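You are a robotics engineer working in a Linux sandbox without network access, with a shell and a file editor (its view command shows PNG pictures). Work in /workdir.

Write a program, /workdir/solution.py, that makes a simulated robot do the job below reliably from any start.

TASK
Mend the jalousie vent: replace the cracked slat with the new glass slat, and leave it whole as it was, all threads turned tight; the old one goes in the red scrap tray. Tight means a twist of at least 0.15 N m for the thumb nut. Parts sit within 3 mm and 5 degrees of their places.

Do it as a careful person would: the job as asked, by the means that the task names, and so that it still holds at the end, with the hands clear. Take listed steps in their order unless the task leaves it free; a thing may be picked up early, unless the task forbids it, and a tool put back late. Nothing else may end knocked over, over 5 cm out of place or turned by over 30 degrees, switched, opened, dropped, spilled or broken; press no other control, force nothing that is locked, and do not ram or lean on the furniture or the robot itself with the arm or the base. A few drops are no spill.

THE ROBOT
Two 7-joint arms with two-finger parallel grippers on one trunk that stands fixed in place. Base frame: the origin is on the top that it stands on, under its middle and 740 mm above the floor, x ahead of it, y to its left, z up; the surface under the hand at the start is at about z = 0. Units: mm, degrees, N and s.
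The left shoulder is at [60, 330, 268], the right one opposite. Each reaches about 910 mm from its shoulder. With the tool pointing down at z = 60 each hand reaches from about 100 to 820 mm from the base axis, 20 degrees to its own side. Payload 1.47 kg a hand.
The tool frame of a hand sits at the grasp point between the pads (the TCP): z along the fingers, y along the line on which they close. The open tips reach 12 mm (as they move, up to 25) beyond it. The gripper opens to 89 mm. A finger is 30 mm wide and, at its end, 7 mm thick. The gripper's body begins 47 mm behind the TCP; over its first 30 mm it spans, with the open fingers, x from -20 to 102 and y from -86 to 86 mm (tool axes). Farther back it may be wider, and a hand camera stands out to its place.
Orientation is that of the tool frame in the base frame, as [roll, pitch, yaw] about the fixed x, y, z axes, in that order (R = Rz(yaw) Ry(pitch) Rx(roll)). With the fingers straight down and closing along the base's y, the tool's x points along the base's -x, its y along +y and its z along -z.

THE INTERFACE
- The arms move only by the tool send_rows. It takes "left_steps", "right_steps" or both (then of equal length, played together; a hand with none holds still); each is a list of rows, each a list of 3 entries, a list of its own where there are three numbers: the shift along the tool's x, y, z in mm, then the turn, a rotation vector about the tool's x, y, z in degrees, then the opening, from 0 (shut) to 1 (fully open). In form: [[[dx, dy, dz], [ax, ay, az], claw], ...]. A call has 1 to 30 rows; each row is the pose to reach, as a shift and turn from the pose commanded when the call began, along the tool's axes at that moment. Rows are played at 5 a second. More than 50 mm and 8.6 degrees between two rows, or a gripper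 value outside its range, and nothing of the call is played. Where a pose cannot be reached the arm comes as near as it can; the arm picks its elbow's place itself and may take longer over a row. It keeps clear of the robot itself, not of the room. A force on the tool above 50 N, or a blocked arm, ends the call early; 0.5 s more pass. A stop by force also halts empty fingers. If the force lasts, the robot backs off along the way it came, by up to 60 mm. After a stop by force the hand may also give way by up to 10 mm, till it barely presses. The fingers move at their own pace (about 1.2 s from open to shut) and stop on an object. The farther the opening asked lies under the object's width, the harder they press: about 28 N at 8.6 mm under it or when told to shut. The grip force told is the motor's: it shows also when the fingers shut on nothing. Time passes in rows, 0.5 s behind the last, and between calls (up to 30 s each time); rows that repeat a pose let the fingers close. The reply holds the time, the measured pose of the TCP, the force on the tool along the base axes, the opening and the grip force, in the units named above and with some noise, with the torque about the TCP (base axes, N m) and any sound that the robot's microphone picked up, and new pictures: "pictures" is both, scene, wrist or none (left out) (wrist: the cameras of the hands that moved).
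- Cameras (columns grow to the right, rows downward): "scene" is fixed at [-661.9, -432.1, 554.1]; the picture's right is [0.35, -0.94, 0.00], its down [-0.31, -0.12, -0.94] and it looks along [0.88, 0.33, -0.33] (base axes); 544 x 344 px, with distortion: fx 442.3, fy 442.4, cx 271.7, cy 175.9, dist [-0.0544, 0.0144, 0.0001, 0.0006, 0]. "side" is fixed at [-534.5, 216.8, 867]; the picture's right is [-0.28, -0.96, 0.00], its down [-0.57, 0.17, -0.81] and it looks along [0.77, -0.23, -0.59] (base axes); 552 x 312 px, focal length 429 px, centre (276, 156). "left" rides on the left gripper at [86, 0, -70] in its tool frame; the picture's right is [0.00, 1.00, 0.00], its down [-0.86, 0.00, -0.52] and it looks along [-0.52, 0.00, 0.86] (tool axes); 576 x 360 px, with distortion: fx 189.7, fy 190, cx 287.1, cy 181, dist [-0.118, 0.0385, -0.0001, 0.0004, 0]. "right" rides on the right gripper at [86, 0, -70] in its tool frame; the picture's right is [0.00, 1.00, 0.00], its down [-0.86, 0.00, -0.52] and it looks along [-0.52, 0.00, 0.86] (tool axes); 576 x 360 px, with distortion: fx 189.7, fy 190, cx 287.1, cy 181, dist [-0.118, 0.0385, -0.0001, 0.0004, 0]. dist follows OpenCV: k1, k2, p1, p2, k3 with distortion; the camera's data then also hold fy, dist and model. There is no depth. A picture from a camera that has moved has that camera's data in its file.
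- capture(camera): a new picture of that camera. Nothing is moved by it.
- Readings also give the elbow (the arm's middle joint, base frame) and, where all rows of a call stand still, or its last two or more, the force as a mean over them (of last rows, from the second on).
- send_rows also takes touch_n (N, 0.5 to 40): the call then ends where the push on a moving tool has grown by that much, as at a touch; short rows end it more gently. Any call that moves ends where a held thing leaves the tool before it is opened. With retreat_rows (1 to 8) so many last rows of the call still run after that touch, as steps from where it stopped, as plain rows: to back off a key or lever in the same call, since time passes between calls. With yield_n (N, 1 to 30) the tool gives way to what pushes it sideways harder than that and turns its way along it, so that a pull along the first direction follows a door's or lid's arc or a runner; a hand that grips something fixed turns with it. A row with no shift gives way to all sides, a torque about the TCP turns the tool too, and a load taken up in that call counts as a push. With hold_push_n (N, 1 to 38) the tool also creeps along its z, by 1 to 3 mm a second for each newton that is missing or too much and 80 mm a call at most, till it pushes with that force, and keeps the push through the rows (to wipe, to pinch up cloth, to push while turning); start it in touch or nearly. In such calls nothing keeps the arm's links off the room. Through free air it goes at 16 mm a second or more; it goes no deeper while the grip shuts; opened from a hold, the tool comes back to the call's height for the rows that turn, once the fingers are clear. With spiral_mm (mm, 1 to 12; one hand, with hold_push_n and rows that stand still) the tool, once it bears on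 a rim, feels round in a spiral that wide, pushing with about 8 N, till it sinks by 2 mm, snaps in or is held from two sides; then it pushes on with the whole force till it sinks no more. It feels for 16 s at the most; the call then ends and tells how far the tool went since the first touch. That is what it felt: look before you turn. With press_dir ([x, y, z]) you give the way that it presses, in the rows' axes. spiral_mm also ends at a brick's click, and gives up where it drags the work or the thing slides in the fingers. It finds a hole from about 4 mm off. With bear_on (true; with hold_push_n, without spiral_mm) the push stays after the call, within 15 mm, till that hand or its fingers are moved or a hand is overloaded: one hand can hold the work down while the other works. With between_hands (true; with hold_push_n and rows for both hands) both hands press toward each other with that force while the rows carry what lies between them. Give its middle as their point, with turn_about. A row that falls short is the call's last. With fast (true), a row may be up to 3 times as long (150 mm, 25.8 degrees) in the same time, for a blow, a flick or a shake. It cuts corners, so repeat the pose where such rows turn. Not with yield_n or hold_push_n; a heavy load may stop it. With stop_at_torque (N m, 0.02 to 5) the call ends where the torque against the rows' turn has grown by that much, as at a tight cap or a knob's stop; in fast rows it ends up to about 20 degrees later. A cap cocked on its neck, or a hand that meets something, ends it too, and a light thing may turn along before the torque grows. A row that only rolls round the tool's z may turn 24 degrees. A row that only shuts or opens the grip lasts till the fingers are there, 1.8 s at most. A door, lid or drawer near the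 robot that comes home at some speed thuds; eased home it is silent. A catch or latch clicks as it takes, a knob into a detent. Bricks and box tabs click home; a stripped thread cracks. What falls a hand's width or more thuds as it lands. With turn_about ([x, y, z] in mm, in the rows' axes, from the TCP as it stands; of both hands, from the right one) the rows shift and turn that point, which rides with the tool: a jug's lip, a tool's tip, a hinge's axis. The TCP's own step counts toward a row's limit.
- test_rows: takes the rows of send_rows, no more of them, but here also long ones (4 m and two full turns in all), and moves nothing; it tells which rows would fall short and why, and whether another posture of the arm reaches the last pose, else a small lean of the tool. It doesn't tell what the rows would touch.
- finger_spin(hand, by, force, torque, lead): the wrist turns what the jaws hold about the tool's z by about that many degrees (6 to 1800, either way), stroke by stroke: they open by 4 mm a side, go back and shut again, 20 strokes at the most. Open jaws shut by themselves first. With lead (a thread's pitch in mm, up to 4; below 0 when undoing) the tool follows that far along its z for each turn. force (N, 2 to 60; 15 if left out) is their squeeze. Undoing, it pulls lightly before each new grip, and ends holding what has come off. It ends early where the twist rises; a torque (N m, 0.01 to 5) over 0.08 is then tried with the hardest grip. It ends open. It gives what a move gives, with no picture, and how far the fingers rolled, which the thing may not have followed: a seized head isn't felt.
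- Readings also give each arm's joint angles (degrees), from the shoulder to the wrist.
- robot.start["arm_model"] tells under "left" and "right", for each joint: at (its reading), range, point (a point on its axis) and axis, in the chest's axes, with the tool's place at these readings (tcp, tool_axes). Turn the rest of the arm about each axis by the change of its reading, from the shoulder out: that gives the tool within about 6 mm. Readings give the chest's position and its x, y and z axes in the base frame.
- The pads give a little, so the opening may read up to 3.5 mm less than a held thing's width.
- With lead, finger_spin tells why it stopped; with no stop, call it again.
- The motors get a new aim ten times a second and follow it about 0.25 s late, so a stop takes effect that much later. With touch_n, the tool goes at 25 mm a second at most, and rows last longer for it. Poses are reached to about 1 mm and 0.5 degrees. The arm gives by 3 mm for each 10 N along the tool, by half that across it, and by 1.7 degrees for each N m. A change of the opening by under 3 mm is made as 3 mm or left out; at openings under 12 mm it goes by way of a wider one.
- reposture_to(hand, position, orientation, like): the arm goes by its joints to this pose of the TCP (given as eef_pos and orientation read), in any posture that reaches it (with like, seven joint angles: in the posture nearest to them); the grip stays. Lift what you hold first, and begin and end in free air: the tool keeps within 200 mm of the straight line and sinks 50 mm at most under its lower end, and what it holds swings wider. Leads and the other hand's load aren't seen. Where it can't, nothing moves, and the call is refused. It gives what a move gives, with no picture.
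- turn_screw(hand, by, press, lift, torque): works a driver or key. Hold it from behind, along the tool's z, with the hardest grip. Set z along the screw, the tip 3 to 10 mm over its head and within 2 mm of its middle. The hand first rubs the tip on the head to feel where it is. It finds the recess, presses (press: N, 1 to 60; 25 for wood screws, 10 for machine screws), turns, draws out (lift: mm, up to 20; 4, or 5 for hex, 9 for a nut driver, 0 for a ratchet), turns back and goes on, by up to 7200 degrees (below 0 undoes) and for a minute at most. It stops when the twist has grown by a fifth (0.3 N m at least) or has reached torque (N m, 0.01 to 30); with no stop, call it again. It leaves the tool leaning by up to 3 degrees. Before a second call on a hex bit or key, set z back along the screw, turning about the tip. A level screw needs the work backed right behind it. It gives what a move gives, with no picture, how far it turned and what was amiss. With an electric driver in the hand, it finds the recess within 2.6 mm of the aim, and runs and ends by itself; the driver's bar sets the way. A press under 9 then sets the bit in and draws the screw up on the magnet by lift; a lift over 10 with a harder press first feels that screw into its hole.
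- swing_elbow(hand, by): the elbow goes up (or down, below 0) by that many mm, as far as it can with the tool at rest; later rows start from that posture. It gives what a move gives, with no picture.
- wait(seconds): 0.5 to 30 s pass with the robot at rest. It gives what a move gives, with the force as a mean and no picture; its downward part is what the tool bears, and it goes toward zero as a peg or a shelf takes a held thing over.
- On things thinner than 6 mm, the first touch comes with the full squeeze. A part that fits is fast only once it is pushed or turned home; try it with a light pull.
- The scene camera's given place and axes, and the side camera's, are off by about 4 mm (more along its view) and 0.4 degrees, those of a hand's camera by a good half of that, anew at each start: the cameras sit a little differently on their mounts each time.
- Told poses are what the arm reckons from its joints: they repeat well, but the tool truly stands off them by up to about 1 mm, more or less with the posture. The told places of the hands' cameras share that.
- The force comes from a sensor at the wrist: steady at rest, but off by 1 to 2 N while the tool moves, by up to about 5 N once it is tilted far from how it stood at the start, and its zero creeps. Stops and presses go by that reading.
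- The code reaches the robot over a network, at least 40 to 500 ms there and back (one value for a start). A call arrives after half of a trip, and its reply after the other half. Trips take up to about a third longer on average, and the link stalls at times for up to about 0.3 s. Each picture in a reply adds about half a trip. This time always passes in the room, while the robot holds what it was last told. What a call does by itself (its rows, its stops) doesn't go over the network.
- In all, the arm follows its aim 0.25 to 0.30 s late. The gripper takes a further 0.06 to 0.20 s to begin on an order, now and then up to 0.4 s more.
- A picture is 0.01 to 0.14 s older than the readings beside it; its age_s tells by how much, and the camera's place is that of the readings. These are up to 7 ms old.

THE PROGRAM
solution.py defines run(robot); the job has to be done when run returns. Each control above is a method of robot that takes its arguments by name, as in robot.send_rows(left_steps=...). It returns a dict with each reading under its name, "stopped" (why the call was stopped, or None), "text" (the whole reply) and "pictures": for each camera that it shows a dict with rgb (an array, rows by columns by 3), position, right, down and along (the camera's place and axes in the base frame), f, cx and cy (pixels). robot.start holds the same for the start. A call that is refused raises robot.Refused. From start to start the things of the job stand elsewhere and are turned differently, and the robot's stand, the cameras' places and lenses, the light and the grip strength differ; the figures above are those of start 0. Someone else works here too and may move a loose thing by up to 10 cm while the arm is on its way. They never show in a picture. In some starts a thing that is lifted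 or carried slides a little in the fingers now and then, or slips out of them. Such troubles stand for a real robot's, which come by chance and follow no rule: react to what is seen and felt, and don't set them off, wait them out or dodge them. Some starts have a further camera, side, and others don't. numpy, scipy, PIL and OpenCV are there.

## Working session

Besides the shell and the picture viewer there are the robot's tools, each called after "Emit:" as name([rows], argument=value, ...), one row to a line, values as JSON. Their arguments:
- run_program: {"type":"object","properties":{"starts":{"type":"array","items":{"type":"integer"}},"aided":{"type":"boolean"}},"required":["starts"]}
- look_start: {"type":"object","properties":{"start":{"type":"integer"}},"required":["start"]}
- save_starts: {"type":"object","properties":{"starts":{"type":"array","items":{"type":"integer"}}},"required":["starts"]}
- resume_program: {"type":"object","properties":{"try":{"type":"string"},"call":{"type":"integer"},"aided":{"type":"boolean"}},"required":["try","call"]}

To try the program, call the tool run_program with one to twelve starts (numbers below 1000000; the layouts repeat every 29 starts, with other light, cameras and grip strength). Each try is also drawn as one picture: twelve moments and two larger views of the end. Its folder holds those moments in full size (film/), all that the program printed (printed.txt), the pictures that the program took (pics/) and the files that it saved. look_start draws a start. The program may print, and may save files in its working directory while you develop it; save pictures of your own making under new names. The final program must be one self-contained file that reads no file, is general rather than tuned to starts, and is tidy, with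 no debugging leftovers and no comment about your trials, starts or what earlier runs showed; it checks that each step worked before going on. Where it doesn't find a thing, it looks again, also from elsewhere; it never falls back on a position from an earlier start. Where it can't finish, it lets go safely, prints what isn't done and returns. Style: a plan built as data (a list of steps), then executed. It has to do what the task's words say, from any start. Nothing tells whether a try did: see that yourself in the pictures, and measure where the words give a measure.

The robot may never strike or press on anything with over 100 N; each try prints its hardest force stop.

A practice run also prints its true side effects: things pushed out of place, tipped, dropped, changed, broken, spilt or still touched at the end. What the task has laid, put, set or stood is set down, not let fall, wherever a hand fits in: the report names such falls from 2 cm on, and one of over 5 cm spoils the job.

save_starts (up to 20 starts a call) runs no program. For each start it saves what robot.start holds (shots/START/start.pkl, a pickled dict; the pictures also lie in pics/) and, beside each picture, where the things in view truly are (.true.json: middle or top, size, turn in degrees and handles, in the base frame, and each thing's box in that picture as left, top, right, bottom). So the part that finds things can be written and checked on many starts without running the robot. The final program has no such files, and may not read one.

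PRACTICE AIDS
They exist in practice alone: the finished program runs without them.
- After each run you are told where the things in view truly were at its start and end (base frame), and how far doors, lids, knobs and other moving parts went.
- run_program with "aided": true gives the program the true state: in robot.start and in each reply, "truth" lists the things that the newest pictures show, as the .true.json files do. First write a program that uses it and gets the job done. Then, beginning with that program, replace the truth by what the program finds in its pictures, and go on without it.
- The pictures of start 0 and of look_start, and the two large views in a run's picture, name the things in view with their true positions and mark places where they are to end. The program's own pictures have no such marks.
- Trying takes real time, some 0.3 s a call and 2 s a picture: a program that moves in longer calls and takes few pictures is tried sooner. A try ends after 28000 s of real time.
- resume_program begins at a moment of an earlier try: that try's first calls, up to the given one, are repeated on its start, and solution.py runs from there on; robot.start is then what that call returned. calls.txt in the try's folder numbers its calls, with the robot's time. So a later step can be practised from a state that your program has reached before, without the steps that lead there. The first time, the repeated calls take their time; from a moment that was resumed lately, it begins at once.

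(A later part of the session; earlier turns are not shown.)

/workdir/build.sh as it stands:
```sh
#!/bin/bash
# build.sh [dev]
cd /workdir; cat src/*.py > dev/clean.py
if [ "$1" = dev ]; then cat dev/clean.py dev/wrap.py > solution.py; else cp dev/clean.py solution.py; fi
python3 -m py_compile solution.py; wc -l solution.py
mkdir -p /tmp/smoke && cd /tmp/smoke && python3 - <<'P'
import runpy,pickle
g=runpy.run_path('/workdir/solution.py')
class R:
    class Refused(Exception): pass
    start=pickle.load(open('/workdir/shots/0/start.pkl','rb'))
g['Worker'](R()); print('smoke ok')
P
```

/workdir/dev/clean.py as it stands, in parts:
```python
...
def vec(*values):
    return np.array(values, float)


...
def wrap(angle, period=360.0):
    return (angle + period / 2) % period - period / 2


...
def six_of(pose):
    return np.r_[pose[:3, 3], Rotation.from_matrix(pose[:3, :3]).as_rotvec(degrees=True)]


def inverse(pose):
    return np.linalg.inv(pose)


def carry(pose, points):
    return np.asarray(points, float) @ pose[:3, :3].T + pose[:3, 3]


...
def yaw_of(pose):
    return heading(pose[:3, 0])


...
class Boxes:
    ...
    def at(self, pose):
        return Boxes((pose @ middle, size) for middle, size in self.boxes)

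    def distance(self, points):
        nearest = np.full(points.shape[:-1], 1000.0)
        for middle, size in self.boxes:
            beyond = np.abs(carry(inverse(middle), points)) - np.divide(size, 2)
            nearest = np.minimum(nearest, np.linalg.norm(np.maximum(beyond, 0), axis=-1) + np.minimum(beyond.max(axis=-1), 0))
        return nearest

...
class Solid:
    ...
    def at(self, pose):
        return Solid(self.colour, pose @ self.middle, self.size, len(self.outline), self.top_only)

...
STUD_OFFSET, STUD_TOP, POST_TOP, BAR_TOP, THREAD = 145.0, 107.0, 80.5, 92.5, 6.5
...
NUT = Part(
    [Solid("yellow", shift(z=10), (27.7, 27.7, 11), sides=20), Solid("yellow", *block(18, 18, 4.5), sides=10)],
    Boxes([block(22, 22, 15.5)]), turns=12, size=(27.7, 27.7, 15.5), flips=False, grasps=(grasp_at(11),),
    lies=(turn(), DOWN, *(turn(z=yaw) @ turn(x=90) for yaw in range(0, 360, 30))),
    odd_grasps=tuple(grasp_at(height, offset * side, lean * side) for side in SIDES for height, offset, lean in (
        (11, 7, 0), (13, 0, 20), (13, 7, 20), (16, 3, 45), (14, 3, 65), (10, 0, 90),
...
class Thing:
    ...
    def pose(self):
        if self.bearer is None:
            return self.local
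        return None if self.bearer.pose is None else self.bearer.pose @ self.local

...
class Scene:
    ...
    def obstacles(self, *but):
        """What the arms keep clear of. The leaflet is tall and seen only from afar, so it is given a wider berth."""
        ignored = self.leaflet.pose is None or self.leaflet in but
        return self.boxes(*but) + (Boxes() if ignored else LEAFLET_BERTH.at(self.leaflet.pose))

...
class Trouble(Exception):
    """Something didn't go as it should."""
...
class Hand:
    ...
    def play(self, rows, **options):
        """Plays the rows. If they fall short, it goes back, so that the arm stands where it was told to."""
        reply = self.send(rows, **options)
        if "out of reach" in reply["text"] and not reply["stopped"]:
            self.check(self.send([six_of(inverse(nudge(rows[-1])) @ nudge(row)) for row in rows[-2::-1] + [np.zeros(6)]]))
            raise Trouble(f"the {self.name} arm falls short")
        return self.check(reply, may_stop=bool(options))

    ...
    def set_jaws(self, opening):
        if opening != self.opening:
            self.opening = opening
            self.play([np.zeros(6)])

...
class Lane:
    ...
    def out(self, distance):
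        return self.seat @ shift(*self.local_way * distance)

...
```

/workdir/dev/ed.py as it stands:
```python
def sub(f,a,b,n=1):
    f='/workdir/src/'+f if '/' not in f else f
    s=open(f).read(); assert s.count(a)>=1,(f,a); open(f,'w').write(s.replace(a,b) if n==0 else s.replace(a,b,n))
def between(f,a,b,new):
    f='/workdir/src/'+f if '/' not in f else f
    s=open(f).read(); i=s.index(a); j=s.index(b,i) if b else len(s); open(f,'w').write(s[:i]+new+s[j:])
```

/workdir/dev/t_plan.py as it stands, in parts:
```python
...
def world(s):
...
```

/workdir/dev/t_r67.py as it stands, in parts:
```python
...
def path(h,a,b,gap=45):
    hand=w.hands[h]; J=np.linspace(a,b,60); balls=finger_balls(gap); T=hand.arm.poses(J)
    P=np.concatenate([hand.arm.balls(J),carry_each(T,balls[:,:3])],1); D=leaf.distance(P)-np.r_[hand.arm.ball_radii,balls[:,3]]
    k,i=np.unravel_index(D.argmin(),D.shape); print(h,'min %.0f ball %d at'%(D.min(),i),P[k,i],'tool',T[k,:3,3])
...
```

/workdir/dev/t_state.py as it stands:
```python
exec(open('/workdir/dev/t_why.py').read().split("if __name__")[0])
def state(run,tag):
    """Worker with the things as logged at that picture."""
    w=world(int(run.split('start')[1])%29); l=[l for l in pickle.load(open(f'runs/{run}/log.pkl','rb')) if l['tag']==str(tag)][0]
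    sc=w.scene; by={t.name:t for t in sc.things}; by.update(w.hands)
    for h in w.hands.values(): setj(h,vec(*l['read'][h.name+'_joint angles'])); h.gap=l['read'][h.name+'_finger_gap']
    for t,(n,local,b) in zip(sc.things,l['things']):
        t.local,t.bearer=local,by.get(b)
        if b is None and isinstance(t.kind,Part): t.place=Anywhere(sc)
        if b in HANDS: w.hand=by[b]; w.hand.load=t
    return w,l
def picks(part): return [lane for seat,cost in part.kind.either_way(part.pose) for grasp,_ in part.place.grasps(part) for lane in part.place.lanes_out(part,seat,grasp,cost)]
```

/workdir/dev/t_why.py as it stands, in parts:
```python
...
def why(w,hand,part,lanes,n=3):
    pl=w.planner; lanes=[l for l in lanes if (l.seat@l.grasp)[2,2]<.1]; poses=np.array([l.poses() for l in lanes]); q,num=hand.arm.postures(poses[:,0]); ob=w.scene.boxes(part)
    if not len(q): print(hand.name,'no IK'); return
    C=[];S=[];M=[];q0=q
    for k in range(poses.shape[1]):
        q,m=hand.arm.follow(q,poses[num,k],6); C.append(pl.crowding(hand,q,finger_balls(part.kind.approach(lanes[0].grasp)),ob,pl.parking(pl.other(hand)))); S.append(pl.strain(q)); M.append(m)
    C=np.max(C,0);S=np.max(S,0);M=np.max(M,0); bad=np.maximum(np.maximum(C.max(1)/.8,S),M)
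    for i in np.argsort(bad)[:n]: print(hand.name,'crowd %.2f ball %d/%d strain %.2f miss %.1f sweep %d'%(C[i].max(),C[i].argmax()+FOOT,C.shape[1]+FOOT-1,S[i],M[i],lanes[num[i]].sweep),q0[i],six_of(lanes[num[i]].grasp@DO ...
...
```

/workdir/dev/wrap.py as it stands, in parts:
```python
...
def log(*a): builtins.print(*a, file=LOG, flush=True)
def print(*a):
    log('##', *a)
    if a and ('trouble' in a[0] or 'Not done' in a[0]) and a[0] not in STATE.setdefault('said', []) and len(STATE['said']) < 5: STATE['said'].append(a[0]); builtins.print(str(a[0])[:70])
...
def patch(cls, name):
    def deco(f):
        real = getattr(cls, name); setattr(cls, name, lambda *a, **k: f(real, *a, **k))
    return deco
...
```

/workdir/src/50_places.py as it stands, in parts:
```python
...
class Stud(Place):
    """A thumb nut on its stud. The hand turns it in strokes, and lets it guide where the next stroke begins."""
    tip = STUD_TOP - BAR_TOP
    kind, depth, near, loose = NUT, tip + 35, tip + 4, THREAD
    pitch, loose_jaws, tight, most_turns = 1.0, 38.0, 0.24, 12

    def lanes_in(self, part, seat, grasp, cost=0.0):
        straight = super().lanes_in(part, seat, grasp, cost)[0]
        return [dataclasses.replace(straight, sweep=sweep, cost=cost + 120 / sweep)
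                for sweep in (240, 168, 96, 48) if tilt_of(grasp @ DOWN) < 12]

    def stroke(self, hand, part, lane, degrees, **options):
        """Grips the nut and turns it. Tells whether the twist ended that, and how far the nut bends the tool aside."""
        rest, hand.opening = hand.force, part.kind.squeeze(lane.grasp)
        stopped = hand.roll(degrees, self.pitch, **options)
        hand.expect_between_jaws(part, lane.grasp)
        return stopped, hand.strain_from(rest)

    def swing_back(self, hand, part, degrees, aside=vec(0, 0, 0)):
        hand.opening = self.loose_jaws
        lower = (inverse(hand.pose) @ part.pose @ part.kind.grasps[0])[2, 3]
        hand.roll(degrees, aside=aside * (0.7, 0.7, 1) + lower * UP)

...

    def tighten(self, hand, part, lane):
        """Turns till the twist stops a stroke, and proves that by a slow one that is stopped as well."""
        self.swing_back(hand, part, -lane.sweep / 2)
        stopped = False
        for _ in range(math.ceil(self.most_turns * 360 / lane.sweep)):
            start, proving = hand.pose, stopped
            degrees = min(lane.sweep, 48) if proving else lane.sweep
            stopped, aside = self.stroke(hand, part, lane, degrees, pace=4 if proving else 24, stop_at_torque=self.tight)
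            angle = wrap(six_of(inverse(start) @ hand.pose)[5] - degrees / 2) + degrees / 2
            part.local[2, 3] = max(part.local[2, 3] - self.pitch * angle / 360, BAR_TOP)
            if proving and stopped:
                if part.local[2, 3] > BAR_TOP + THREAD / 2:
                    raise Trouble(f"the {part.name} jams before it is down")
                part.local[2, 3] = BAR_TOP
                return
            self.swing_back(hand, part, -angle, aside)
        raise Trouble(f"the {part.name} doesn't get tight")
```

Emit:
run_program(starts=[222,214,221,235,211,223,204,212,205,210,208], aided=true)

```text
start 222: the program ran to its end; ended at 799 s after 441 calls; force stops 0; side effects: none; picture: runs/029_start222/film.png
truly, at the start (base frame, mm): jalousie frame middle [275.0, 207.0, 53.0], turned -76.0 degrees; glass slat middle [256.0, 285.0, 44.0], turned -76.0 degrees; glass slat middle [269.0, 232.0, 44.0], turned -76.0 degrees; glass slat middle [251.0, 518.0, 48.0], turned -126.0 degrees; glass slat middle [295.0, 125.0, 44.0], turned -76.0 degrees; keeper bar middle [275.0, 207.0, 87.0], turned -76.0 degrees; thumb nut middle [241.0, 348.0, 100.0], turned -76.0 degrees; thumb nut middle [310.0, 66.0, 100.0], turned -76.0 degrees; cracked slat middle [282.0, 179.0, 44.0], turned -76.0 degrees; red scrap tray top [291.0, -231.0, 4.0], turned -104.0 degrees; slat holder middle [251.0, 518.0, 17.0], turned -126.0 degrees; leaflet middle [618.0, 180.0, 133.0], turned -90.0 degrees; scrap tray middle [291.0, -231.0, 18.0], turned -104.0 degrees
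truly, at the end (base frame, mm): jalousie frame middle [275.0, 206.0, 53.0], turned -76.0 degrees; glass slat middle [255.0, 285.0, 44.0], turned -76.0 degrees; glass slat middle [269.0, 231.0, 44.0], turned -76.0 degrees; glass slat middle [282.0, 178.0, 44.0], turned -76.0 degrees; glass slat middle [295.0, 124.0, 44.0], turned -76.0 degrees; keeper bar middle [275.0, 207.0, 86.0], turned -76.0 degrees; thumb nut middle [240.0, 347.0, 100.0], turned 155.0 degrees; thumb nut middle [310.0, 65.0, 100.0], turned 165.0 degrees; cracked slat middle [294.0, -246.0, 7.0], turned 76.0 degrees; red scrap tray top [291.0, -231.0, 4.0], turned -104.0 degrees; leaflet middle [618.0, 180.0, 133.0], turned -90.0 degrees

start 214: the program ran to its end; ended at 1239 s after 668 calls; force stops 0; side effects: none; picture: runs/029_start214/film.png
truly, at the start (base frame, mm): jalousie frame middle [302.0, 193.0, 53.0], turned -31.0 degrees; glass slat middle [233.0, 235.0, 44.0], turned -31.0 degrees; glass slat middle [280.0, 206.0, 44.0], turned -31.0 degrees; glass slat middle [326.0, 430.0, 48.0], turned -121.0 degrees; glass slat middle [374.0, 149.0, 44.0], turned -31.0 degrees; keeper bar middle [302.0, 193.0, 87.0], turned -31.0 degrees; thumb nut middle [178.0, 269.0, 100.0], turned -31.0 degrees; thumb nut middle [426.0, 117.0, 100.0], turned -31.0 degrees; cracked slat middle [327.0, 178.0, 44.0], turned -31.0 degrees; red scrap tray top [464.0, -277.0, 4.0], turned -125.0 degrees; slat holder middle [326.0, 430.0, 17.0], turned -121.0 degrees; leaflet middle [646.0, 151.0, 133.0], turned -102.0 degrees; scrap tray middle [464.0, -277.0, 18.0], turned -125.0 degrees
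truly, at the end (base frame, mm): jalousie frame middle [301.0, 191.0, 53.0], turned -31.0 degrees; glass slat middle [232.0, 233.0, 44.0], turned -31.0 degrees; glass slat middle [279.0, 205.0, 44.0], turned -31.0 degrees; glass slat middle [326.0, 176.0, 44.0], turned -31.0 degrees; glass slat middle [373.0, 148.0, 44.0], turned -31.0 degrees; keeper bar middle [302.0, 190.0, 86.0], turned 149.0 degrees; thumb nut middle [176.0, 266.0, 100.0], turned 89.0 degrees; thumb nut middle [426.0, 117.0, 100.0], turned -100.0 degrees; cracked slat middle [458.0, -286.0, 7.0], turned 56.0 degrees; red scrap tray top [464.0, -277.0, 4.0], turned -125.0 degrees; leaflet middle [646.0, 151.0, 133.0], turned -102.0 degrees; scrap tray middle [464.0, -277.0, 18.0], turned -125.0 degrees
  trouble: the second nut slipped out of the fingers
  trouble: the keeper bar slipped out of the fingers

start 221: the program ran to its end; ended at 799 s after 437 calls; force stops 0; side effects: none; picture: runs/029_start221/film.png
truly, at the start (base frame, mm): jalousie frame middle [374.0, -17.0, 53.0], turned 5.0 degrees; glass slat middle [293.0, -23.0, 44.0], turned 5.0 degrees; glass slat middle [348.0, -19.0, 44.0], turned 5.0 degrees; glass slat middle [135.0, 11.0, 48.0], turned -23.0 degrees; glass slat middle [458.0, -10.0, 44.0], turned 5.0 degrees; keeper bar middle [374.0, -17.0, 87.0], turned 5.0 degrees; thumb nut middle [229.0, -28.0, 100.0], turned 5.0 degrees; thumb nut middle [518.0, -5.0, 100.0], turned 4.0 degrees; cracked slat middle [403.0, -15.0, 44.0], turned 5.0 degrees; red scrap tray top [784.0, 128.0, 4.0], turned -9.0 degrees; leaflet middle [431.0, 112.0, 128.0], turned -165.0 degrees; slat holder middle [135.0, 11.0, 17.0], turned -23.0 degrees
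truly, at the end (base frame, mm): jalousie frame middle [373.0, -17.0, 53.0], turned 4.0 degrees; glass slat middle [293.0, -23.0, 44.0], turned 4.0 degrees; glass slat middle [348.0, -19.0, 44.0], turned 4.0 degrees; glass slat middle [402.0, -14.0, 44.0], turned -176.0 degrees; glass slat middle [457.0, -10.0, 44.0], turned 4.0 degrees; keeper bar middle [373.0, -17.0, 86.0], turned 4.0 degrees; thumb nut middle [229.0, -28.0, 100.0], turned -99.0 degrees; thumb nut middle [518.0, -5.0, 100.0], turned -4.0 degrees; cracked slat middle [788.0, 130.0, 7.0], turned 176.0 degrees; red scrap tray top [784.0, 128.0, 4.0], turned -9.0 degrees; leaflet middle [395.0, 298.0, 133.0], turned -168.0 degrees

start 235: the program ran to its end; ended at 798 s after 437 calls; force stops 0; side effects: none; picture: runs/029_start235/film.png
truly, at the start (base frame, mm): jalousie frame middle [305.0, -164.0, 53.0], turned -60.0 degrees; glass slat middle [264.0, -94.0, 44.0], turned -60.0 degrees; glass slat middle [292.0, -142.0, 44.0], turned -60.0 degrees; glass slat middle [150.0, 34.0, 48.0], turned -42.0 degrees; glass slat middle [347.0, -237.0, 44.0], turned -60.0 degrees; keeper bar middle [305.0, -164.0, 87.0], turned -60.0 degrees; thumb nut middle [232.0, -38.0, 100.0], turned -60.0 degrees; thumb nut middle [377.0, -290.0, 100.0], turned -60.0 degrees; cracked slat middle [319.0, -189.0, 44.0], turned -60.0 degrees; red scrap tray top [572.0, -539.0, 4.0], turned -79.0 degrees; leaflet middle [553.0, -61.0, 133.0], turned -45.0 degrees; scrap tray middle [572.0, -539.0, 18.0], turned -79.0 degrees; slat holder middle [150.0, 34.0, 17.0], turned -42.0 degrees
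truly, at the end (base frame, mm): jalousie frame middle [304.0, -165.0, 53.0], turned -60.0 degrees; glass slat middle [264.0, -95.0, 44.0], turned -60.0 degrees; glass slat middle [291.0, -142.0, 44.0], turned -60.0 degrees; glass slat middle [319.0, -190.0, 44.0], turned -60.0 degrees; glass slat middle [346.0, -237.0, 44.0], turned -60.0 degrees; keeper bar middle [304.0, -165.0, 86.0], turned -60.0 degrees; thumb nut middle [231.0, -39.0, 100.0], turned -123.0 degrees; thumb nut middle [377.0, -290.0, 100.0], turned 166.0 degrees; cracked slat middle [591.0, -548.0, 7.0], turned 99.0 degrees; red scrap tray top [573.0, -539.0, 4.0], turned -79.0 degrees; leaflet middle [553.0, -61.0, 133.0], turned -45.0 degrees
  trouble: the keeper bar isn't where it was seen

start 211: the program ran to its end; ended at 1150 s after 659 calls; force stops 0; side effects: none; picture: runs/029_start211/film.png
truly, at the start (base frame, mm): jalousie frame middle [209.0, -184.0, 53.0], turned -70.0 degrees; glass slat middle [181.0, -108.0, 44.0], turned -70.0 degrees; glass slat middle [200.0, -160.0, 44.0], turned -70.0 degrees; glass slat middle [115.0, 123.0, 48.0], turned -32.0 degrees; glass slat middle [238.0, -263.0, 44.0], turned -70.0 degrees; keeper bar middle [209.0, -184.0, 87.0], turned -70.0 degrees; thumb nut middle [159.0, -48.0, 100.0], turned -70.0 degrees; thumb nut middle [259.0, -320.0, 100.0], turned -70.0 degrees; cracked slat middle [219.0, -211.0, 44.0], turned -70.0 degrees; red scrap tray top [470.0, -468.0, 4.0], turned -59.0 degrees; leaflet middle [521.0, -44.0, 133.0], turned -30.0 degrees; scrap tray middle [470.0, -468.0, 18.0], turned -59.0 degrees
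truly, at the end (base frame, mm): jalousie frame middle [208.0, -184.0, 53.0], turned -70.0 degrees; glass slat middle [181.0, -108.0, 44.0], turned -70.0 degrees; glass slat middle [200.0, -160.0, 44.0], turned -70.0 degrees; glass slat middle [219.0, -211.0, 44.0], turned -70.0 degrees; glass slat middle [237.0, -263.0, 44.0], turned -70.0 degrees; keeper bar middle [209.0, -185.0, 86.0], turned -70.0 degrees; thumb nut middle [159.0, -48.0, 100.0], turned 38.0 degrees; thumb nut middle [258.0, -320.0, 100.0], turned -78.0 degrees; cracked slat middle [476.0, -473.0, 7.0], turned -56.0 degrees; red scrap tray top [469.0, -463.0, 4.0], turned -57.0 degrees; scrap tray middle [469.0, -463.0, 18.0], turned -57.0 degrees; leaflet middle [521.0, -44.0, 133.0], turned -30.0 degrees
  trouble: neither hand can take the second nut as it lies
  trouble: the second nut can't be put there as it is held
  trouble: the second nut has to be taken anew
  trouble: it found no way there; nothing moved

start 223: the program ran to its end; ended at 1278 s after 646 calls; force stops 0; side effects: none; picture: runs/029_start223/film.png
truly, at the start (base frame, mm): jalousie frame middle [269.0, -152.0, 53.0], turned -94.0 degrees; glass slat middle [274.0, -71.0, 44.0], turned -94.0 degrees; glass slat middle [270.0, -126.0, 44.0], turned -94.0 degrees; glass slat middle [61.0, 131.0, 48.0], turned -61.0 degrees; glass slat middle [264.0, -236.0, 44.0], turned -94.0 degrees; keeper bar middle [269.0, -152.0, 87.0], turned -94.0 degrees; thumb nut middle [278.0, -7.0, 100.0], turned -94.0 degrees; thumb nut middle [260.0, -297.0, 100.0], turned -94.0 degrees; cracked slat middle [267.0, -181.0, 44.0], turned -94.0 degrees; red scrap tray top [577.0, -332.0, 4.0], turned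 -13.0 degrees; leaflet middle [582.0, 55.0, 133.0], turned -41.0 degrees; scrap tray middle [577.0, -332.0, 18.0], turned -13.0 degrees
truly, at the end (base frame, mm): jalousie frame middle [268.0, -152.0, 53.0], turned -94.0 degrees; glass slat middle [273.0, -71.0, 44.0], turned -94.0 degrees; glass slat middle [270.0, -126.0, 44.0], turned -94.0 degrees; glass slat middle [267.0, -181.0, 44.0], turned -94.0 degrees; glass slat middle [263.0, -236.0, 44.0], turned -94.0 degrees; keeper bar middle [269.0, -152.0, 86.0], turned -93.0 degrees; thumb nut middle [277.0, -7.0, 100.0], turned -106.0 degrees; thumb nut middle [259.0, -297.0, 100.0], turned -63.0 degrees; cracked slat middle [591.0, -332.0, 7.0], turned 168.0 degrees; red scrap tray top [577.0, -333.0, 4.0], turned -13.0 degrees; scrap tray middle [577.0, -333.0, 18.0], turned -13.0 degrees; leaflet middle [582.0, 55.0, 133.0], turned -41.0 degrees
  trouble: neither hand can take the second nut as it lies
  trouble: the second nut can't be put there as it is held
  trouble: the second nut has to be taken anew

start 204: the program ran to its end; ended at 1419 s after 616 calls; force stops 0; side effects: none; picture: runs/029_start204/film.png
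truly, at the start (base frame, mm): jalousie frame middle [491.0, -16.0, 53.0], turned -10.0 degrees; glass slat middle [411.0, -2.0, 44.0], turned -10.0 degrees; glass slat middle [465.0, -11.0, 44.0], turned -10.0 degrees; glass slat middle [205.0, -60.0, 48.0], turned 34.0 degrees; glass slat middle [574.0, -30.0, 44.0], turned -10.0 degrees; keeper bar middle [491.0, -16.0, 87.0], turned -10.0 degrees; thumb nut middle [348.0, 9.0, 100.0], turned -10.0 degrees; thumb nut middle [634.0, -41.0, 100.0], turned -10.0 degrees; cracked slat middle [520.0, -21.0, 44.0], turned -10.0 degrees; red scrap tray top [890.0, 70.0, 4.0], turned 30.0 degrees; leaflet middle [555.0, 230.0, 133.0], turned 4.0 degrees; slat holder middle [205.0, -60.0, 17.0], turned 34.0 degrees
truly, at the end (base frame, mm): jalousie frame middle [489.0, -18.0, 53.0], turned -10.0 degrees; glass slat middle [409.0, -4.0, 44.0], turned -10.0 degrees; glass slat middle [464.0, -14.0, 44.0], turned -10.0 degrees; glass slat middle [518.0, -22.0, 44.0], turned 170.0 degrees; glass slat middle [572.0, -33.0, 44.0], turned -10.0 degrees; keeper bar middle [489.0, -18.0, 86.0], turned -10.0 degrees; thumb nut middle [346.0, 7.0, 100.0], turned -46.0 degrees; thumb nut middle [632.0, -43.0, 100.0], turned 134.0 degrees; cracked slat middle [891.0, 71.0, 7.0], turned 28.0 degrees; red scrap tray top [886.0, 69.0, 4.0], turned 31.0 degrees; leaflet middle [555.0, 230.0, 133.0], turned 4.0 degrees
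  trouble: the second nut slipped out of the fingers
  trouble: the second nut doesn't lie as it should

start 212: the program ran to its end; ended at 1105 s after 554 calls; force stops 0; side effects: none; picture: runs/029_start212/film.png
truly, at the start (base frame, mm): jalousie frame middle [389.0, -187.0, 53.0], turned -36.0 degrees; glass slat middle [324.0, -140.0, 44.0], turned -36.0 degrees; glass slat middle [368.0, -172.0, 44.0], turned -36.0 degrees; glass slat middle [173.0, -47.0, 48.0], turned -33.0 degrees; glass slat middle [457.0, -237.0, 44.0], turned -36.0 degrees; keeper bar middle [389.0, -187.0, 87.0], turned -36.0 degrees; thumb nut middle [272.0, -102.0, 100.0], turned -36.0 degrees; thumb nut middle [506.0, -273.0, 100.0], turned -36.0 degrees; cracked slat middle [413.0, -204.0, 44.0], turned -36.0 degrees; red scrap tray top [692.0, -393.0, 4.0], turned -66.0 degrees; leaflet middle [551.0, 15.0, 133.0], turned -44.0 degrees; scrap tray middle [692.0, -393.0, 18.0], turned -66.0 degrees; slat holder middle [173.0, -47.0, 17.0], turned -33.0 degrees
truly, at the end (base frame, mm): jalousie frame middle [388.0, -187.0, 53.0], turned -36.0 degrees; glass slat middle [323.0, -140.0, 44.0], turned -36.0 degrees; glass slat middle [367.0, -172.0, 44.0], turned -36.0 degrees; glass slat middle [412.0, -204.0, 44.0], turned -36.0 degrees; glass slat middle [456.0, -236.0, 44.0], turned -36.0 degrees; keeper bar middle [388.0, -187.0, 86.0], turned -36.0 degrees; thumb nut middle [270.0, -102.0, 100.0], turned -68.0 degrees; thumb nut middle [505.0, -272.0, 100.0], turned 78.0 degrees; cracked slat middle [699.0, -401.0, 7.0], turned -66.0 degrees; red scrap tray top [692.0, -393.0, 4.0], turned -66.0 degrees; scrap tray middle [692.0,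 -393.0, 18.0], turned -66.0 degrees
  trouble: the first nut slipped out of the fingers
  trouble: the second nut slipped out of the fingers
  trouble: the second nut isn't where it was seen

start 205: the program ran to its end; ended at 936 s after 505 calls; force stops 0; side effects: none; picture: runs/029_start205/film.png
truly, at the start (base frame, mm): jalousie frame middle [437.0, -142.0, 53.0], turned -39.0 degrees; glass slat middle [374.0, -91.0, 44.0], turned -39.0 degrees; glass slat middle [417.0, -126.0, 44.0], turned -39.0 degrees; glass slat middle [223.0, -28.0, 48.0], turned -35.0 degrees; glass slat middle [503.0, -195.0, 44.0], turned -39.0 degrees; keeper bar middle [437.0, -142.0, 87.0], turned -39.0 degrees; thumb nut middle [324.0, -51.0, 100.0], turned -39.0 degrees; thumb nut middle [550.0, -233.0, 100.0], turned -39.0 degrees; cracked slat middle [460.0, -160.0, 44.0], turned -39.0 degrees; red scrap tray top [759.0, -334.0, 4.0], turned -39.0 degrees; leaflet middle [625.0, 40.0, 133.0], turned -38.0 degrees; slat holder middle [223.0, -28.0, 17.0], turned -35.0 degrees
truly, at the end (base frame, mm): jalousie frame middle [436.0, -143.0, 53.0], turned -39.0 degrees; glass slat middle [373.0, -92.0, 44.0], turned -39.0 degrees; glass slat middle [416.0, -126.0, 44.0], turned -39.0 degrees; glass slat middle [458.0, -161.0, 44.0], turned -39.0 degrees; glass slat middle [501.0, -196.0, 44.0], turned -39.0 degrees; keeper bar middle [436.0, -143.0, 86.0], turned -39.0 degrees; thumb nut middle [324.0, -51.0, 100.0], turned 66.0 degrees; thumb nut middle [548.0, -235.0, 100.0], turned 9.0 degrees; cracked slat middle [768.0, -343.0, 7.0], turned 142.0 degrees; red scrap tray top [764.0, -339.0, 4.0], turned -38.0 degrees
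  trouble: the cracked slat stops 15 mm short of its seat
  trouble: the cracked slat has to be taken anew

start 210: the program ran to its end; ended at 741 s after 403 calls; force stops 0; side effects: none; picture: runs/029_start210/film.png
truly, at the start (base frame, mm): jalousie frame middle [489.0, -53.0, 53.0], turned -39.0 degrees; glass slat middle [426.0, -2.0, 44.0], turned -39.0 degrees; glass slat middle [469.0, -37.0, 44.0], turned -39.0 degrees; glass slat middle [173.0, -27.0, 48.0], turned -12.0 degrees; glass slat middle [554.0, -106.0, 44.0], turned -39.0 degrees; keeper bar middle [489.0, -53.0, 87.0], turned -39.0 degrees; thumb nut middle [376.0, 38.0, 100.0], turned -39.0 degrees; thumb nut middle [601.0, -145.0, 100.0], turned -39.0 degrees; cracked slat middle [511.0, -72.0, 44.0], turned -39.0 degrees; red scrap tray top [807.0, 186.0, 4.0], turned -17.0 degrees; leaflet middle [481.0, 331.0, 133.0], turned -1.0 degrees; slat holder middle [173.0, -27.0, 17.0], turned -12.0 degrees
truly, at the end (base frame, mm): jalousie frame middle [488.0, -54.0, 53.0], turned -39.0 degrees; glass slat middle [425.0, -3.0, 44.0], turned -39.0 degrees; glass slat middle [468.0, -37.0, 44.0], turned -39.0 degrees; glass slat middle [510.0, -72.0, 44.0], turned 141.0 degrees; glass slat middle [553.0, -107.0, 44.0], turned -39.0 degrees; keeper bar middle [488.0, -54.0, 86.0], turned -39.0 degrees; thumb nut middle [375.0, 38.0, 100.0], turned 72.0 degrees; thumb nut middle [601.0, -145.0, 100.0], turned 99.0 degrees; cracked slat middle [810.0, 189.0, 7.0], turned 77.0 degrees; red scrap tray top [809.0, 185.0, 4.0], turned -17.0 degrees; leaflet middle [481.0, 331.0, 133.0], turned -1.0 degrees

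start 208: the program ran to its end; ended at 757 s after 412 calls; force stops 0; side effects: none; picture: runs/029_start208/film.png
truly, at the start (base frame, mm): jalousie frame middle [419.0, -171.0, 53.0], turned -56.0 degrees; glass slat middle [374.0, -104.0, 44.0], turned -56.0 degrees; glass slat middle [404.0, -149.0, 44.0], turned -56.0 degrees; glass slat middle [121.0, 81.0, 48.0], turned 28.0 degrees; glass slat middle [466.0, -240.0, 44.0], turned -56.0 degrees; keeper bar middle [419.0, -171.0, 87.0], turned -56.0 degrees; thumb nut middle [338.0, -50.0, 100.0], turned -56.0 degrees; thumb nut middle [500.0, -291.0, 100.0], turned -56.0 degrees; cracked slat middle [435.0, -195.0, 44.0], turned -56.0 degrees; red scrap tray top [797.0, -93.0, 4.0], turned -28.0 degrees; leaflet middle [480.0, 189.0, 133.0], turned 12.0 degrees; scrap tray middle [797.0, -93.0, 18.0], turned -28.0 degrees; slat holder middle [121.0, 81.0, 17.0], turned 28.0 degrees
truly, at the end (base frame, mm): jalousie frame middle [418.0, -170.0, 53.0], turned -56.0 degrees; glass slat middle [373.0, -103.0, 44.0], turned -56.0 degrees; glass slat middle [404.0, -149.0, 44.0], turned -56.0 degrees; glass slat middle [435.0, -194.0, 44.0], turned -56.0 degrees; glass slat middle [465.0, -240.0, 44.0], turned -56.0 degrees; keeper bar middle [418.0, -170.0, 86.0], turned -56.0 degrees; thumb nut middle [337.0, -50.0, 100.0], turned -160.0 degrees; thumb nut middle [499.0, -290.0, 100.0], turned 51.0 degrees; cracked slat middle [808.0, -93.0, 7.0], turned -16.0 degrees; red scrap tray top [797.0, -93.0, 4.0], turned -28.0 degrees; leaflet middle [480.0, 189.0, 133.0], turned 12.0 degrees
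```

```bash
cd /workdir; grep -h TORQUE runs/029_*/log.txt; grep -c "leant\|blocked" runs/029_*/log.txt; grep -h "^cpu\|Not done\|mended" runs/029_*/log.txt | tr '\n' ' '; grep -h "heard" runs/029*/log.txt | sed 's/.*\[//' | sort | uniq -c; cut -c1-200 /tmp/tplan3.txt | grep "FAIL\|re:"; wc -l /tmp/tplan3.txt
```

```text
   TORQUE first nut per degree -1: [-0.22 -0.33 -0.26 -0.31 -0.35 -0.07 -0.24 -0.15 -0.26 -0.08 -0.25 -0.24 -0.11 -0.20]
   TORQUE second nut per degree +1: [0.11 0.28 0.21 0.29 0.29 0.24 0.21 0.18 0.21 0.22 0.22 0.20 0.18 0.19]
   TORQUE first nut per degree -1: [-0.22 -0.15 -0.27 -0.27 -0.10 -0.26 -0.06 0.00 -0.18 -0.18 0.06 0.03 -0.11 -0.09]
   TORQUE second nut per degree +1: [0.21 0.28 0.27 0.34 0.28 0.21 0.31 0.22 0.27 0.25 0.22 0.23 0.23 0.13]
runs/029_start204/log.txt:0
runs/029_start205/log.txt:0
runs/029_start208/log.txt:0
runs/029_start210/log.txt:0
runs/029_start211/log.txt:0
runs/029_start212/log.txt:0
runs/029_start214/log.txt:0
runs/029_start221/log.txt:0
runs/029_start222/log.txt:0
runs/029_start223/log.txt:0
runs/029_start235/log.txt:0
## The vent is mended. cpu 372.12199882 ## The vent is mended. cpu 173.592169104 ## The vent is mended. cpu 78.368723551 ## The vent is mended. cpu 77.653163767 ## The vent is mended. cpu 123.795751704 ## The vent is mended. cpu 215.367865225 ## The vent is mended. cpu 161.317591114 ## The vent is mended. cpu 86.820579413 ## The vent is mended. cpu 77.744911906 ## The vent is mended. cpu 115.274407585 ## The vent is mended. cpu 106.529291835 19 38s 45 n39/28 v1.4 v0.0 re:no pick re:no pick L18/1s48 L1/0 R0/2 R0/0b52 L2/0s70 R0/0 FAIL tighten the first thumb nut: the first nut can't be handed over
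1005 72s 51 n37/28 v2.5 v0.0 re:no pick re:no pick re:no pick L13/1s48 R1/0 R0/1 R0/0b52 L2/0s70 R0/0 FAIL tighten the first thumb nut: the first nut can't be handed over
1009 32s 47 n43/26 v0.8 v0.0 L1/0 re:no pick re:no pick R9/1 L0/2 R1/0b52 R0/1s70 L0/0 L0/1 FAIL tighten the second thumb nut: the second nut can't be handed over
1010 81s 36 n37/17 v0.4 v0.0 L1/0 R1/0 R0/2 OVER[ -6. -20.][59. 55.]2.7,0.3 OVER[59. 55.][-11. -40.]1.8,0.1 OVER[-11. -40.][59. 55.]1.8,0.2 FAIL lay the cracked slat in the scrap tray: 'NoneType' obje
1013 11s 8 n125/42 v0.0 v0.0 L1/0 re:no pick re:no pick re:no pick re:no pick re:no pick re:no pick re:no pick FAIL undo the second thumb nut: no pick
1026  8s 10 n115/99 v1.8 v0.0 re:no pick re:no pick re:no pick re:no pick re:no pick re:no pick re:no pick FAIL undo the first thumb nut: no pick
1036  9s 9 n131/37 v0.3 v0.2 R1/0 re:no pick re:no pick re:no pick re:no pick re:no pick re:no pick re:no pick FAIL undo the second thumb nut: no pick
1047 32s 53 n52/26 v0.8 v0.0 L1/1 re:no pick re:no pick R9/1 L0/2 R0/0b52 R0/0s70 L0/0 L1/1 R6/6
1055 44s 36 n56/32 v0.8 v0.0 re:no pick re:no pick re:no pick L15/1s48 L1/1 R0/1 R0/0b52 L0/0s70 R0/0 FAIL tighten the first thumb nut: the first nut can't be handed over
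59 /tmp/tplan3.txt
```

View /workdir/runs/029_start210/film.png

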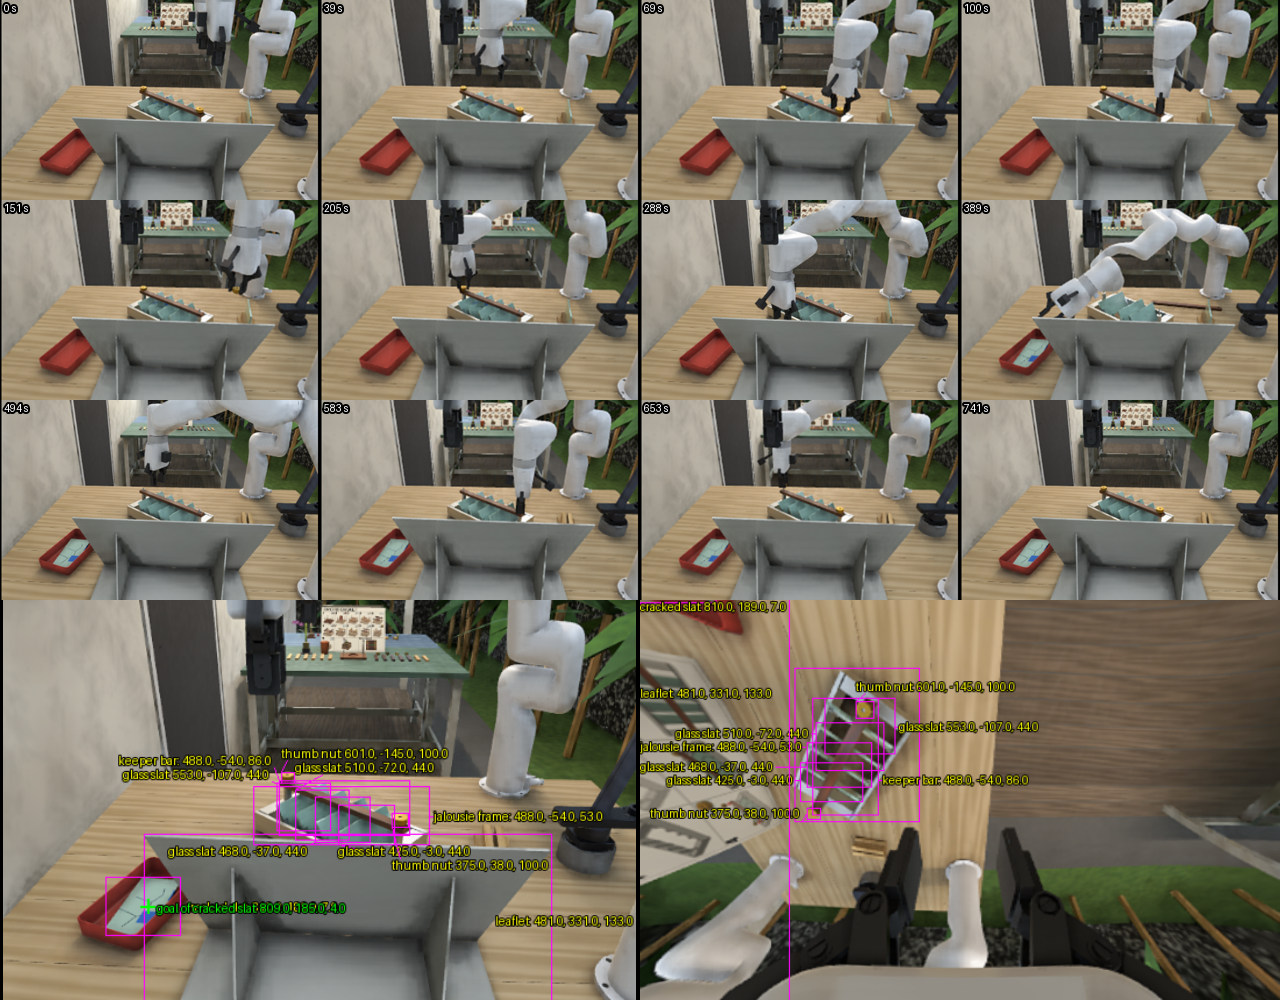

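```bash
cd /workdir; python - <<'E'
import sys; sys.path.insert(0,'dev')
from ed import *
between('50_places.py','    def tighten(self, hand, part, lane):',None,'''    def tighten(self, hand, part, lane):
        """Turns till the twist stops a stroke, and proves with a new grip that the nut is tight."""
        self.swing_back(hand, part, -lane.sweep / 2)
        for _ in range(math.ceil(self.most_turns * 360 / lane.sweep)):
            start = hand.pose
            stopped, aside = self.stroke(hand, part, lane, lane.sweep, stop_at_torque=self.tight + 0.05)
            angle = wrap(six_of(inverse(start) @ hand.pose)[5] - lane.sweep / 2) + lane.sweep / 2
            part.local[2, 3] = max(part.local[2, 3] - self.pitch * angle / 360, BAR_TOP)
            self.swing_back(hand, part, -angle, aside)
            if stopped and self.bears_twist(hand, part, lane):
                if part.local[2, 3] > BAR_TOP + THREAD / 2:
                    raise Trouble(f"the {part.name} jams before it is down")
                part.local[2, 3] = BAR_TOP
                return
        raise Trouble(f"the {part.name} doesn't get tight")

    def bears_twist(self, hand, part, lane, steps=16, degrees=3):
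        """Turns the nut on by small steps, and measures the twist that it stands against after each."""
        rest = hand.moment
        for _ in range(steps):
            self.stroke(hand, part, lane, degrees)
            if (rest - hand.moment) @ hand.pose[:3, 2] > self.tight:
                return True
        self.swing_back(hand, part, -steps * degrees)
        return False
''')
sub('50_places.py','1.0, 38.0, 0.24, 12','1.0, 38.0, 0.19, 12')
E
./build.sh; cat > /tmp/np.py <<'E'
import os; os.environ['PERT']='35'
exec(open('/workdir/dev/t_state.py').read())
for s,n in ((1013,'second nut'),(1026,'first nut'),(1036,'second nut')):
    w=world(s); part=w.scene[n]; print(s,part.pose[:3,3],'leaflet gap %.0f'%w.scene.leaflet.kind.body.at(w.scene.leaflet.pose).distance(carry(part.pose,vec(0,0,0)[None]+vec(0,0,100)))[0])
    w.scene.boxes=w.scene.obstacles.__get__(w.scene) if False else w.scene.boxes
    for h in w.hands.values(): print(int(np.linalg.norm((part.pose[:3,3]-h.arm.shoulder)[:2])),end=' '); why(w,h,part,picks(part),1)
E
python /tmp/np.py
```

```text
2115 solution.py
smoke ok
1013 [760. -53.  92.] leaflet gap 339
797 left no IK
752 right no IK
1026 [171. 296.  92.] leaflet gap 431
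115 left crowd 1.44 ball 15/43 strain 1.81 miss 0.0 sweep 48 [ 165.   98. -158.  176.   23.  102.  -55.] [0. 0.]
635 right crowd 1.39 ball 26/43 strain 1.63 miss 0.0 sweep 48 [ 66.  37.  19.  76. -12.  69. 128.] [0. 0.]
1036 [738. 106.  92.] leaflet gap 215
713 left no IK
805 right no IK
```

```bash
cd /workdir; cat > dev/trial.py <<'E'
def nut_yaw(hand):
    hand.robot.capture(camera=hand.name); PICS.pop()
    c = [t for t in STATE['truth'] if t['name'] == 'thumb nut']
    return min(c, key=lambda t: np.linalg.norm(np.subtract(t['centre'], hand.pose[:3, 3])))['yaw'] if c else 999
@patch(Stud, 'stroke')
def _(real, place, hand, part, lane, degrees, **o):
    r = real(place, hand, part, lane, degrees, **o)
    if r[0] or 0 < degrees < 10: log('   NUT %s deg%d stop%d hand%.1f nut%.1f Mz%.2f' % (part.name, degrees, r[0], yaw_of(hand.pose), nut_yaw(hand), hand.moment[2]))
    return r
@patch(Stud, 'tighten')
def _(real, place, hand, part, lane):
    real(place, hand, part, lane)
    place.swing_back(hand, part, 0.01); log('   NUT released nut%.1f' % nut_yaw(hand))
    hand.set_jaws(0.0); hand.play([np.zeros(6)] * 3); m0 = hand.moment[2]; out = []
    sign = -1 if 'first' in part.name else 1
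    for k in range(10):
        hand.play([vec(0, 0, 0, 0, 0, sign * 2.0)]); out.append('%.2f/%.0f' % (hand.moment[2] - m0, nut_yaw(hand)))
    log('   NUT test %s by %+d: %s' % (part.name, 2 * sign, ' '.join(out)))
    place.swing_back(hand, part, 0.01)
E
./build.sh dev
```

```text
2226 solution.py
smoke ok
```

Emit:
run_program(starts=[213,215,216,217], aided=true)

```text
start 213: the program ran to its end; ended at 898 s after 473 calls; force stops 0; side effects: none; picture: runs/030_start213/film.png
truly, at the start (base frame, mm): jalousie frame middle [439.0, -31.0, 53.0], turned -53.0 degrees; glass slat middle [390.0, 34.0, 44.0], turned -53.0 degrees; glass slat middle [423.0, -10.0, 44.0], turned -53.0 degrees; glass slat middle [166.0, -11.0, 48.0], turned -26.0 degrees; glass slat middle [489.0, -98.0, 44.0], turned -53.0 degrees; keeper bar middle [439.0, -31.0, 87.0], turned -53.0 degrees; thumb nut middle [352.0, 85.0, 100.0], turned -53.0 degrees; thumb nut middle [526.0, -147.0, 100.0], turned -53.0 degrees; cracked slat middle [456.0, -54.0, 44.0], turned -53.0 degrees; red scrap tray top [735.0, 146.0, 4.0], turned 16.0 degrees; leaflet middle [377.0, 316.0, 133.0], turned -5.0 degrees; slat holder middle [166.0, -11.0, 17.0], turned -26.0 degrees; scrap tray middle [735.0, 146.0, 18.0], turned 16.0 degrees
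truly, at the end (base frame, mm): jalousie frame middle [437.0, -33.0, 53.0], turned -54.0 degrees; glass slat middle [389.0, 32.0, 44.0], turned -54.0 degrees; glass slat middle [421.0, -13.0, 44.0], turned -54.0 degrees; glass slat middle [454.0, -57.0, 44.0], turned -54.0 degrees; glass slat middle [486.0, -102.0, 44.0], turned -54.0 degrees; keeper bar middle [437.0, -34.0, 87.0], turned -54.0 degrees; thumb nut middle [352.0, 84.0, 101.0], turned 53.0 degrees; thumb nut middle [522.0, -151.0, 100.0], turned 148.0 degrees; cracked slat middle [746.0, 154.0, 7.0], turned 25.0 degrees; red scrap tray top [735.0, 146.0, 4.0], turned 16.0 degrees; leaflet middle [377.0, 316.0, 133.0], turned -5.0 degrees
  trouble: the second nut has moved

start 215: the program ran to its end; ended at 1299 s after 649 calls; force stops 0; side effects: none; picture: runs/030_start215/film.png
truly, at the start (base frame, mm): jalousie frame middle [328.0, -150.0, 53.0], turned -68.0 degrees; glass slat middle [298.0, -75.0, 44.0], turned -68.0 degrees; glass slat middle [318.0, -126.0, 44.0], turned -68.0 degrees; glass slat middle [134.0, 4.0, 48.0], turned -54.0 degrees; glass slat middle [359.0, -228.0, 44.0], turned -68.0 degrees; keeper bar middle [328.0, -150.0, 87.0], turned -68.0 degrees; thumb nut middle [274.0, -15.0, 100.0], turned -68.0 degrees; thumb nut middle [382.0, -284.0, 100.0], turned -68.0 degrees; cracked slat middle [339.0, -177.0, 44.0], turned -68.0 degrees; red scrap tray top [587.0, -352.0, 4.0], turned -35.0 degrees; leaflet middle [487.0, 196.0, 133.0], turned -49.0 degrees; scrap tray middle [587.0, -352.0, 18.0], turned -35.0 degrees
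truly, at the end (base frame, mm): jalousie frame middle [327.0, -149.0, 53.0], turned -68.0 degrees; glass slat middle [297.0, -74.0, 44.0], turned -68.0 degrees; glass slat middle [318.0, -125.0, 44.0], turned -68.0 degrees; glass slat middle [338.0, -176.0, 44.0], turned -68.0 degrees; glass slat middle [358.0, -228.0, 44.0], turned -68.0 degrees; keeper bar middle [327.0, -151.0, 87.0], turned -68.0 degrees; thumb nut middle [274.0, -15.0, 101.0], turned 37.0 degrees; thumb nut middle [381.0, -284.0, 100.0], turned -149.0 degrees; cracked slat middle [595.0, -355.0, 7.0], turned -31.0 degrees; red scrap tray top [587.0, -352.0, 4.0], turned -35.0 degrees; leaflet middle [487.0, 196.0, 133.0], turned -49.0 degrees; scrap tray middle [587.0, -352.0, 18.0], turned -35.0 degrees
  trouble: the first nut slipped out of the fingers
  trouble: the first nut can't be put there as it is held
  trouble: the first nut doesn't lie as it should
  trouble: the first nut has to be taken anew

start 216: the program ran to its end; ended at 927 s after 483 calls; force stops 0; side effects: none; picture: runs/030_start216/film.png
truly, at the start (base frame, mm): jalousie frame middle [494.0, 3.0, 53.0], turned -27.0 degrees; glass slat middle [422.0, 40.0, 44.0], turned -27.0 degrees; glass slat middle [471.0, 14.0, 44.0], turned -27.0 degrees; glass slat middle [179.0, 86.0, 48.0], turned 3.0 degrees; glass slat middle [569.0, -36.0, 44.0], turned -27.0 degrees; keeper bar middle [494.0, 3.0, 87.0], turned -27.0 degrees; thumb nut middle [365.0, 69.0, 100.0], turned -27.0 degrees; thumb nut middle [623.0, -64.0, 100.0], turned -27.0 degrees; cracked slat middle [520.0, -11.0, 44.0], turned -27.0 degrees; red scrap tray top [853.0, 166.0, 4.0], turned 3.0 degrees; leaflet middle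 [546.0, 328.0, 133.0], turned 4.0 degrees; slat holder middle [179.0, 86.0, 17.0], turned 3.0 degrees
truly, at the end (base frame, mm): jalousie frame middle [494.0, 3.0, 53.0], turned -27.0 degrees; glass slat middle [422.0, 40.0, 44.0], turned -27.0 degrees; glass slat middle [471.0, 15.0, 44.0], turned -27.0 degrees; glass slat middle [520.0, -10.0, 44.0], turned -27.0 degrees; glass slat middle [569.0, -36.0, 44.0], turned -27.0 degrees; keeper bar middle [493.0, 4.0, 87.0], turned -27.0 degrees; thumb nut middle [365.0, 69.0, 101.0], turned 9.0 degrees; thumb nut middle [623.0, -63.0, 100.0], turned -74.0 degrees; cracked slat middle [864.0, 165.0, 7.0], turned 179.0 degrees; red scrap tray top [853.0, 166.0, 4.0], turned 3.0 degrees; leaflet middle [546.0, 328.0, 133.0], turned 4.0 degrees

start 217: the program ran to its end; ended at 836 s after 461 calls; force stops 0; side effects: none; picture: runs/030_start217/film.png
truly, at the start (base frame, mm): jalousie frame middle [453.0, -86.0, 53.0], turned -34.0 degrees; glass slat middle [386.0, -41.0, 44.0], turned -34.0 degrees; glass slat middle [431.0, -71.0, 44.0], turned -34.0 degrees; glass slat middle [57.0, 159.0, 48.0], turned 28.0 degrees; glass slat middle [522.0, -133.0, 44.0], turned -34.0 degrees; keeper bar middle [453.0, -86.0, 87.0], turned -34.0 degrees; thumb nut middle [332.0, -5.0, 100.0], turned -34.0 degrees; thumb nut middle [573.0, -166.0, 100.0], turned -34.0 degrees; cracked slat middle [477.0, -102.0, 44.0], turned -34.0 degrees; red scrap tray top [784.0, 64.0, 4.0], turned 12.0 degrees; leaflet middle [402.0, 298.0, 133.0], turned -15.0 degrees; slat holder middle [57.0, 159.0, 17.0], turned 28.0 degrees
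truly, at the end (base frame, mm): jalousie frame middle [452.0, -86.0, 53.0], turned -34.0 degrees; glass slat middle [385.0, -41.0, 44.0], turned -34.0 degrees; glass slat middle [431.0, -72.0, 44.0], turned -34.0 degrees; glass slat middle [477.0, -102.0, 44.0], turned -34.0 degrees; glass slat middle [522.0, -134.0, 44.0], turned -34.0 degrees; keeper bar middle [452.0, -86.0, 86.0], turned -34.0 degrees; thumb nut middle [332.0, -5.0, 101.0], turned -151.0 degrees; thumb nut middle [572.0, -168.0, 100.0], turned 131.0 degrees; cracked slat middle [793.0, 83.0, 7.0], turned -170.0 degrees; red scrap tray top [784.0, 64.0, 4.0], turned 12.0 degrees; leaflet middle [402.0, 298.0, 133.0], turned -15.0 degrees
```

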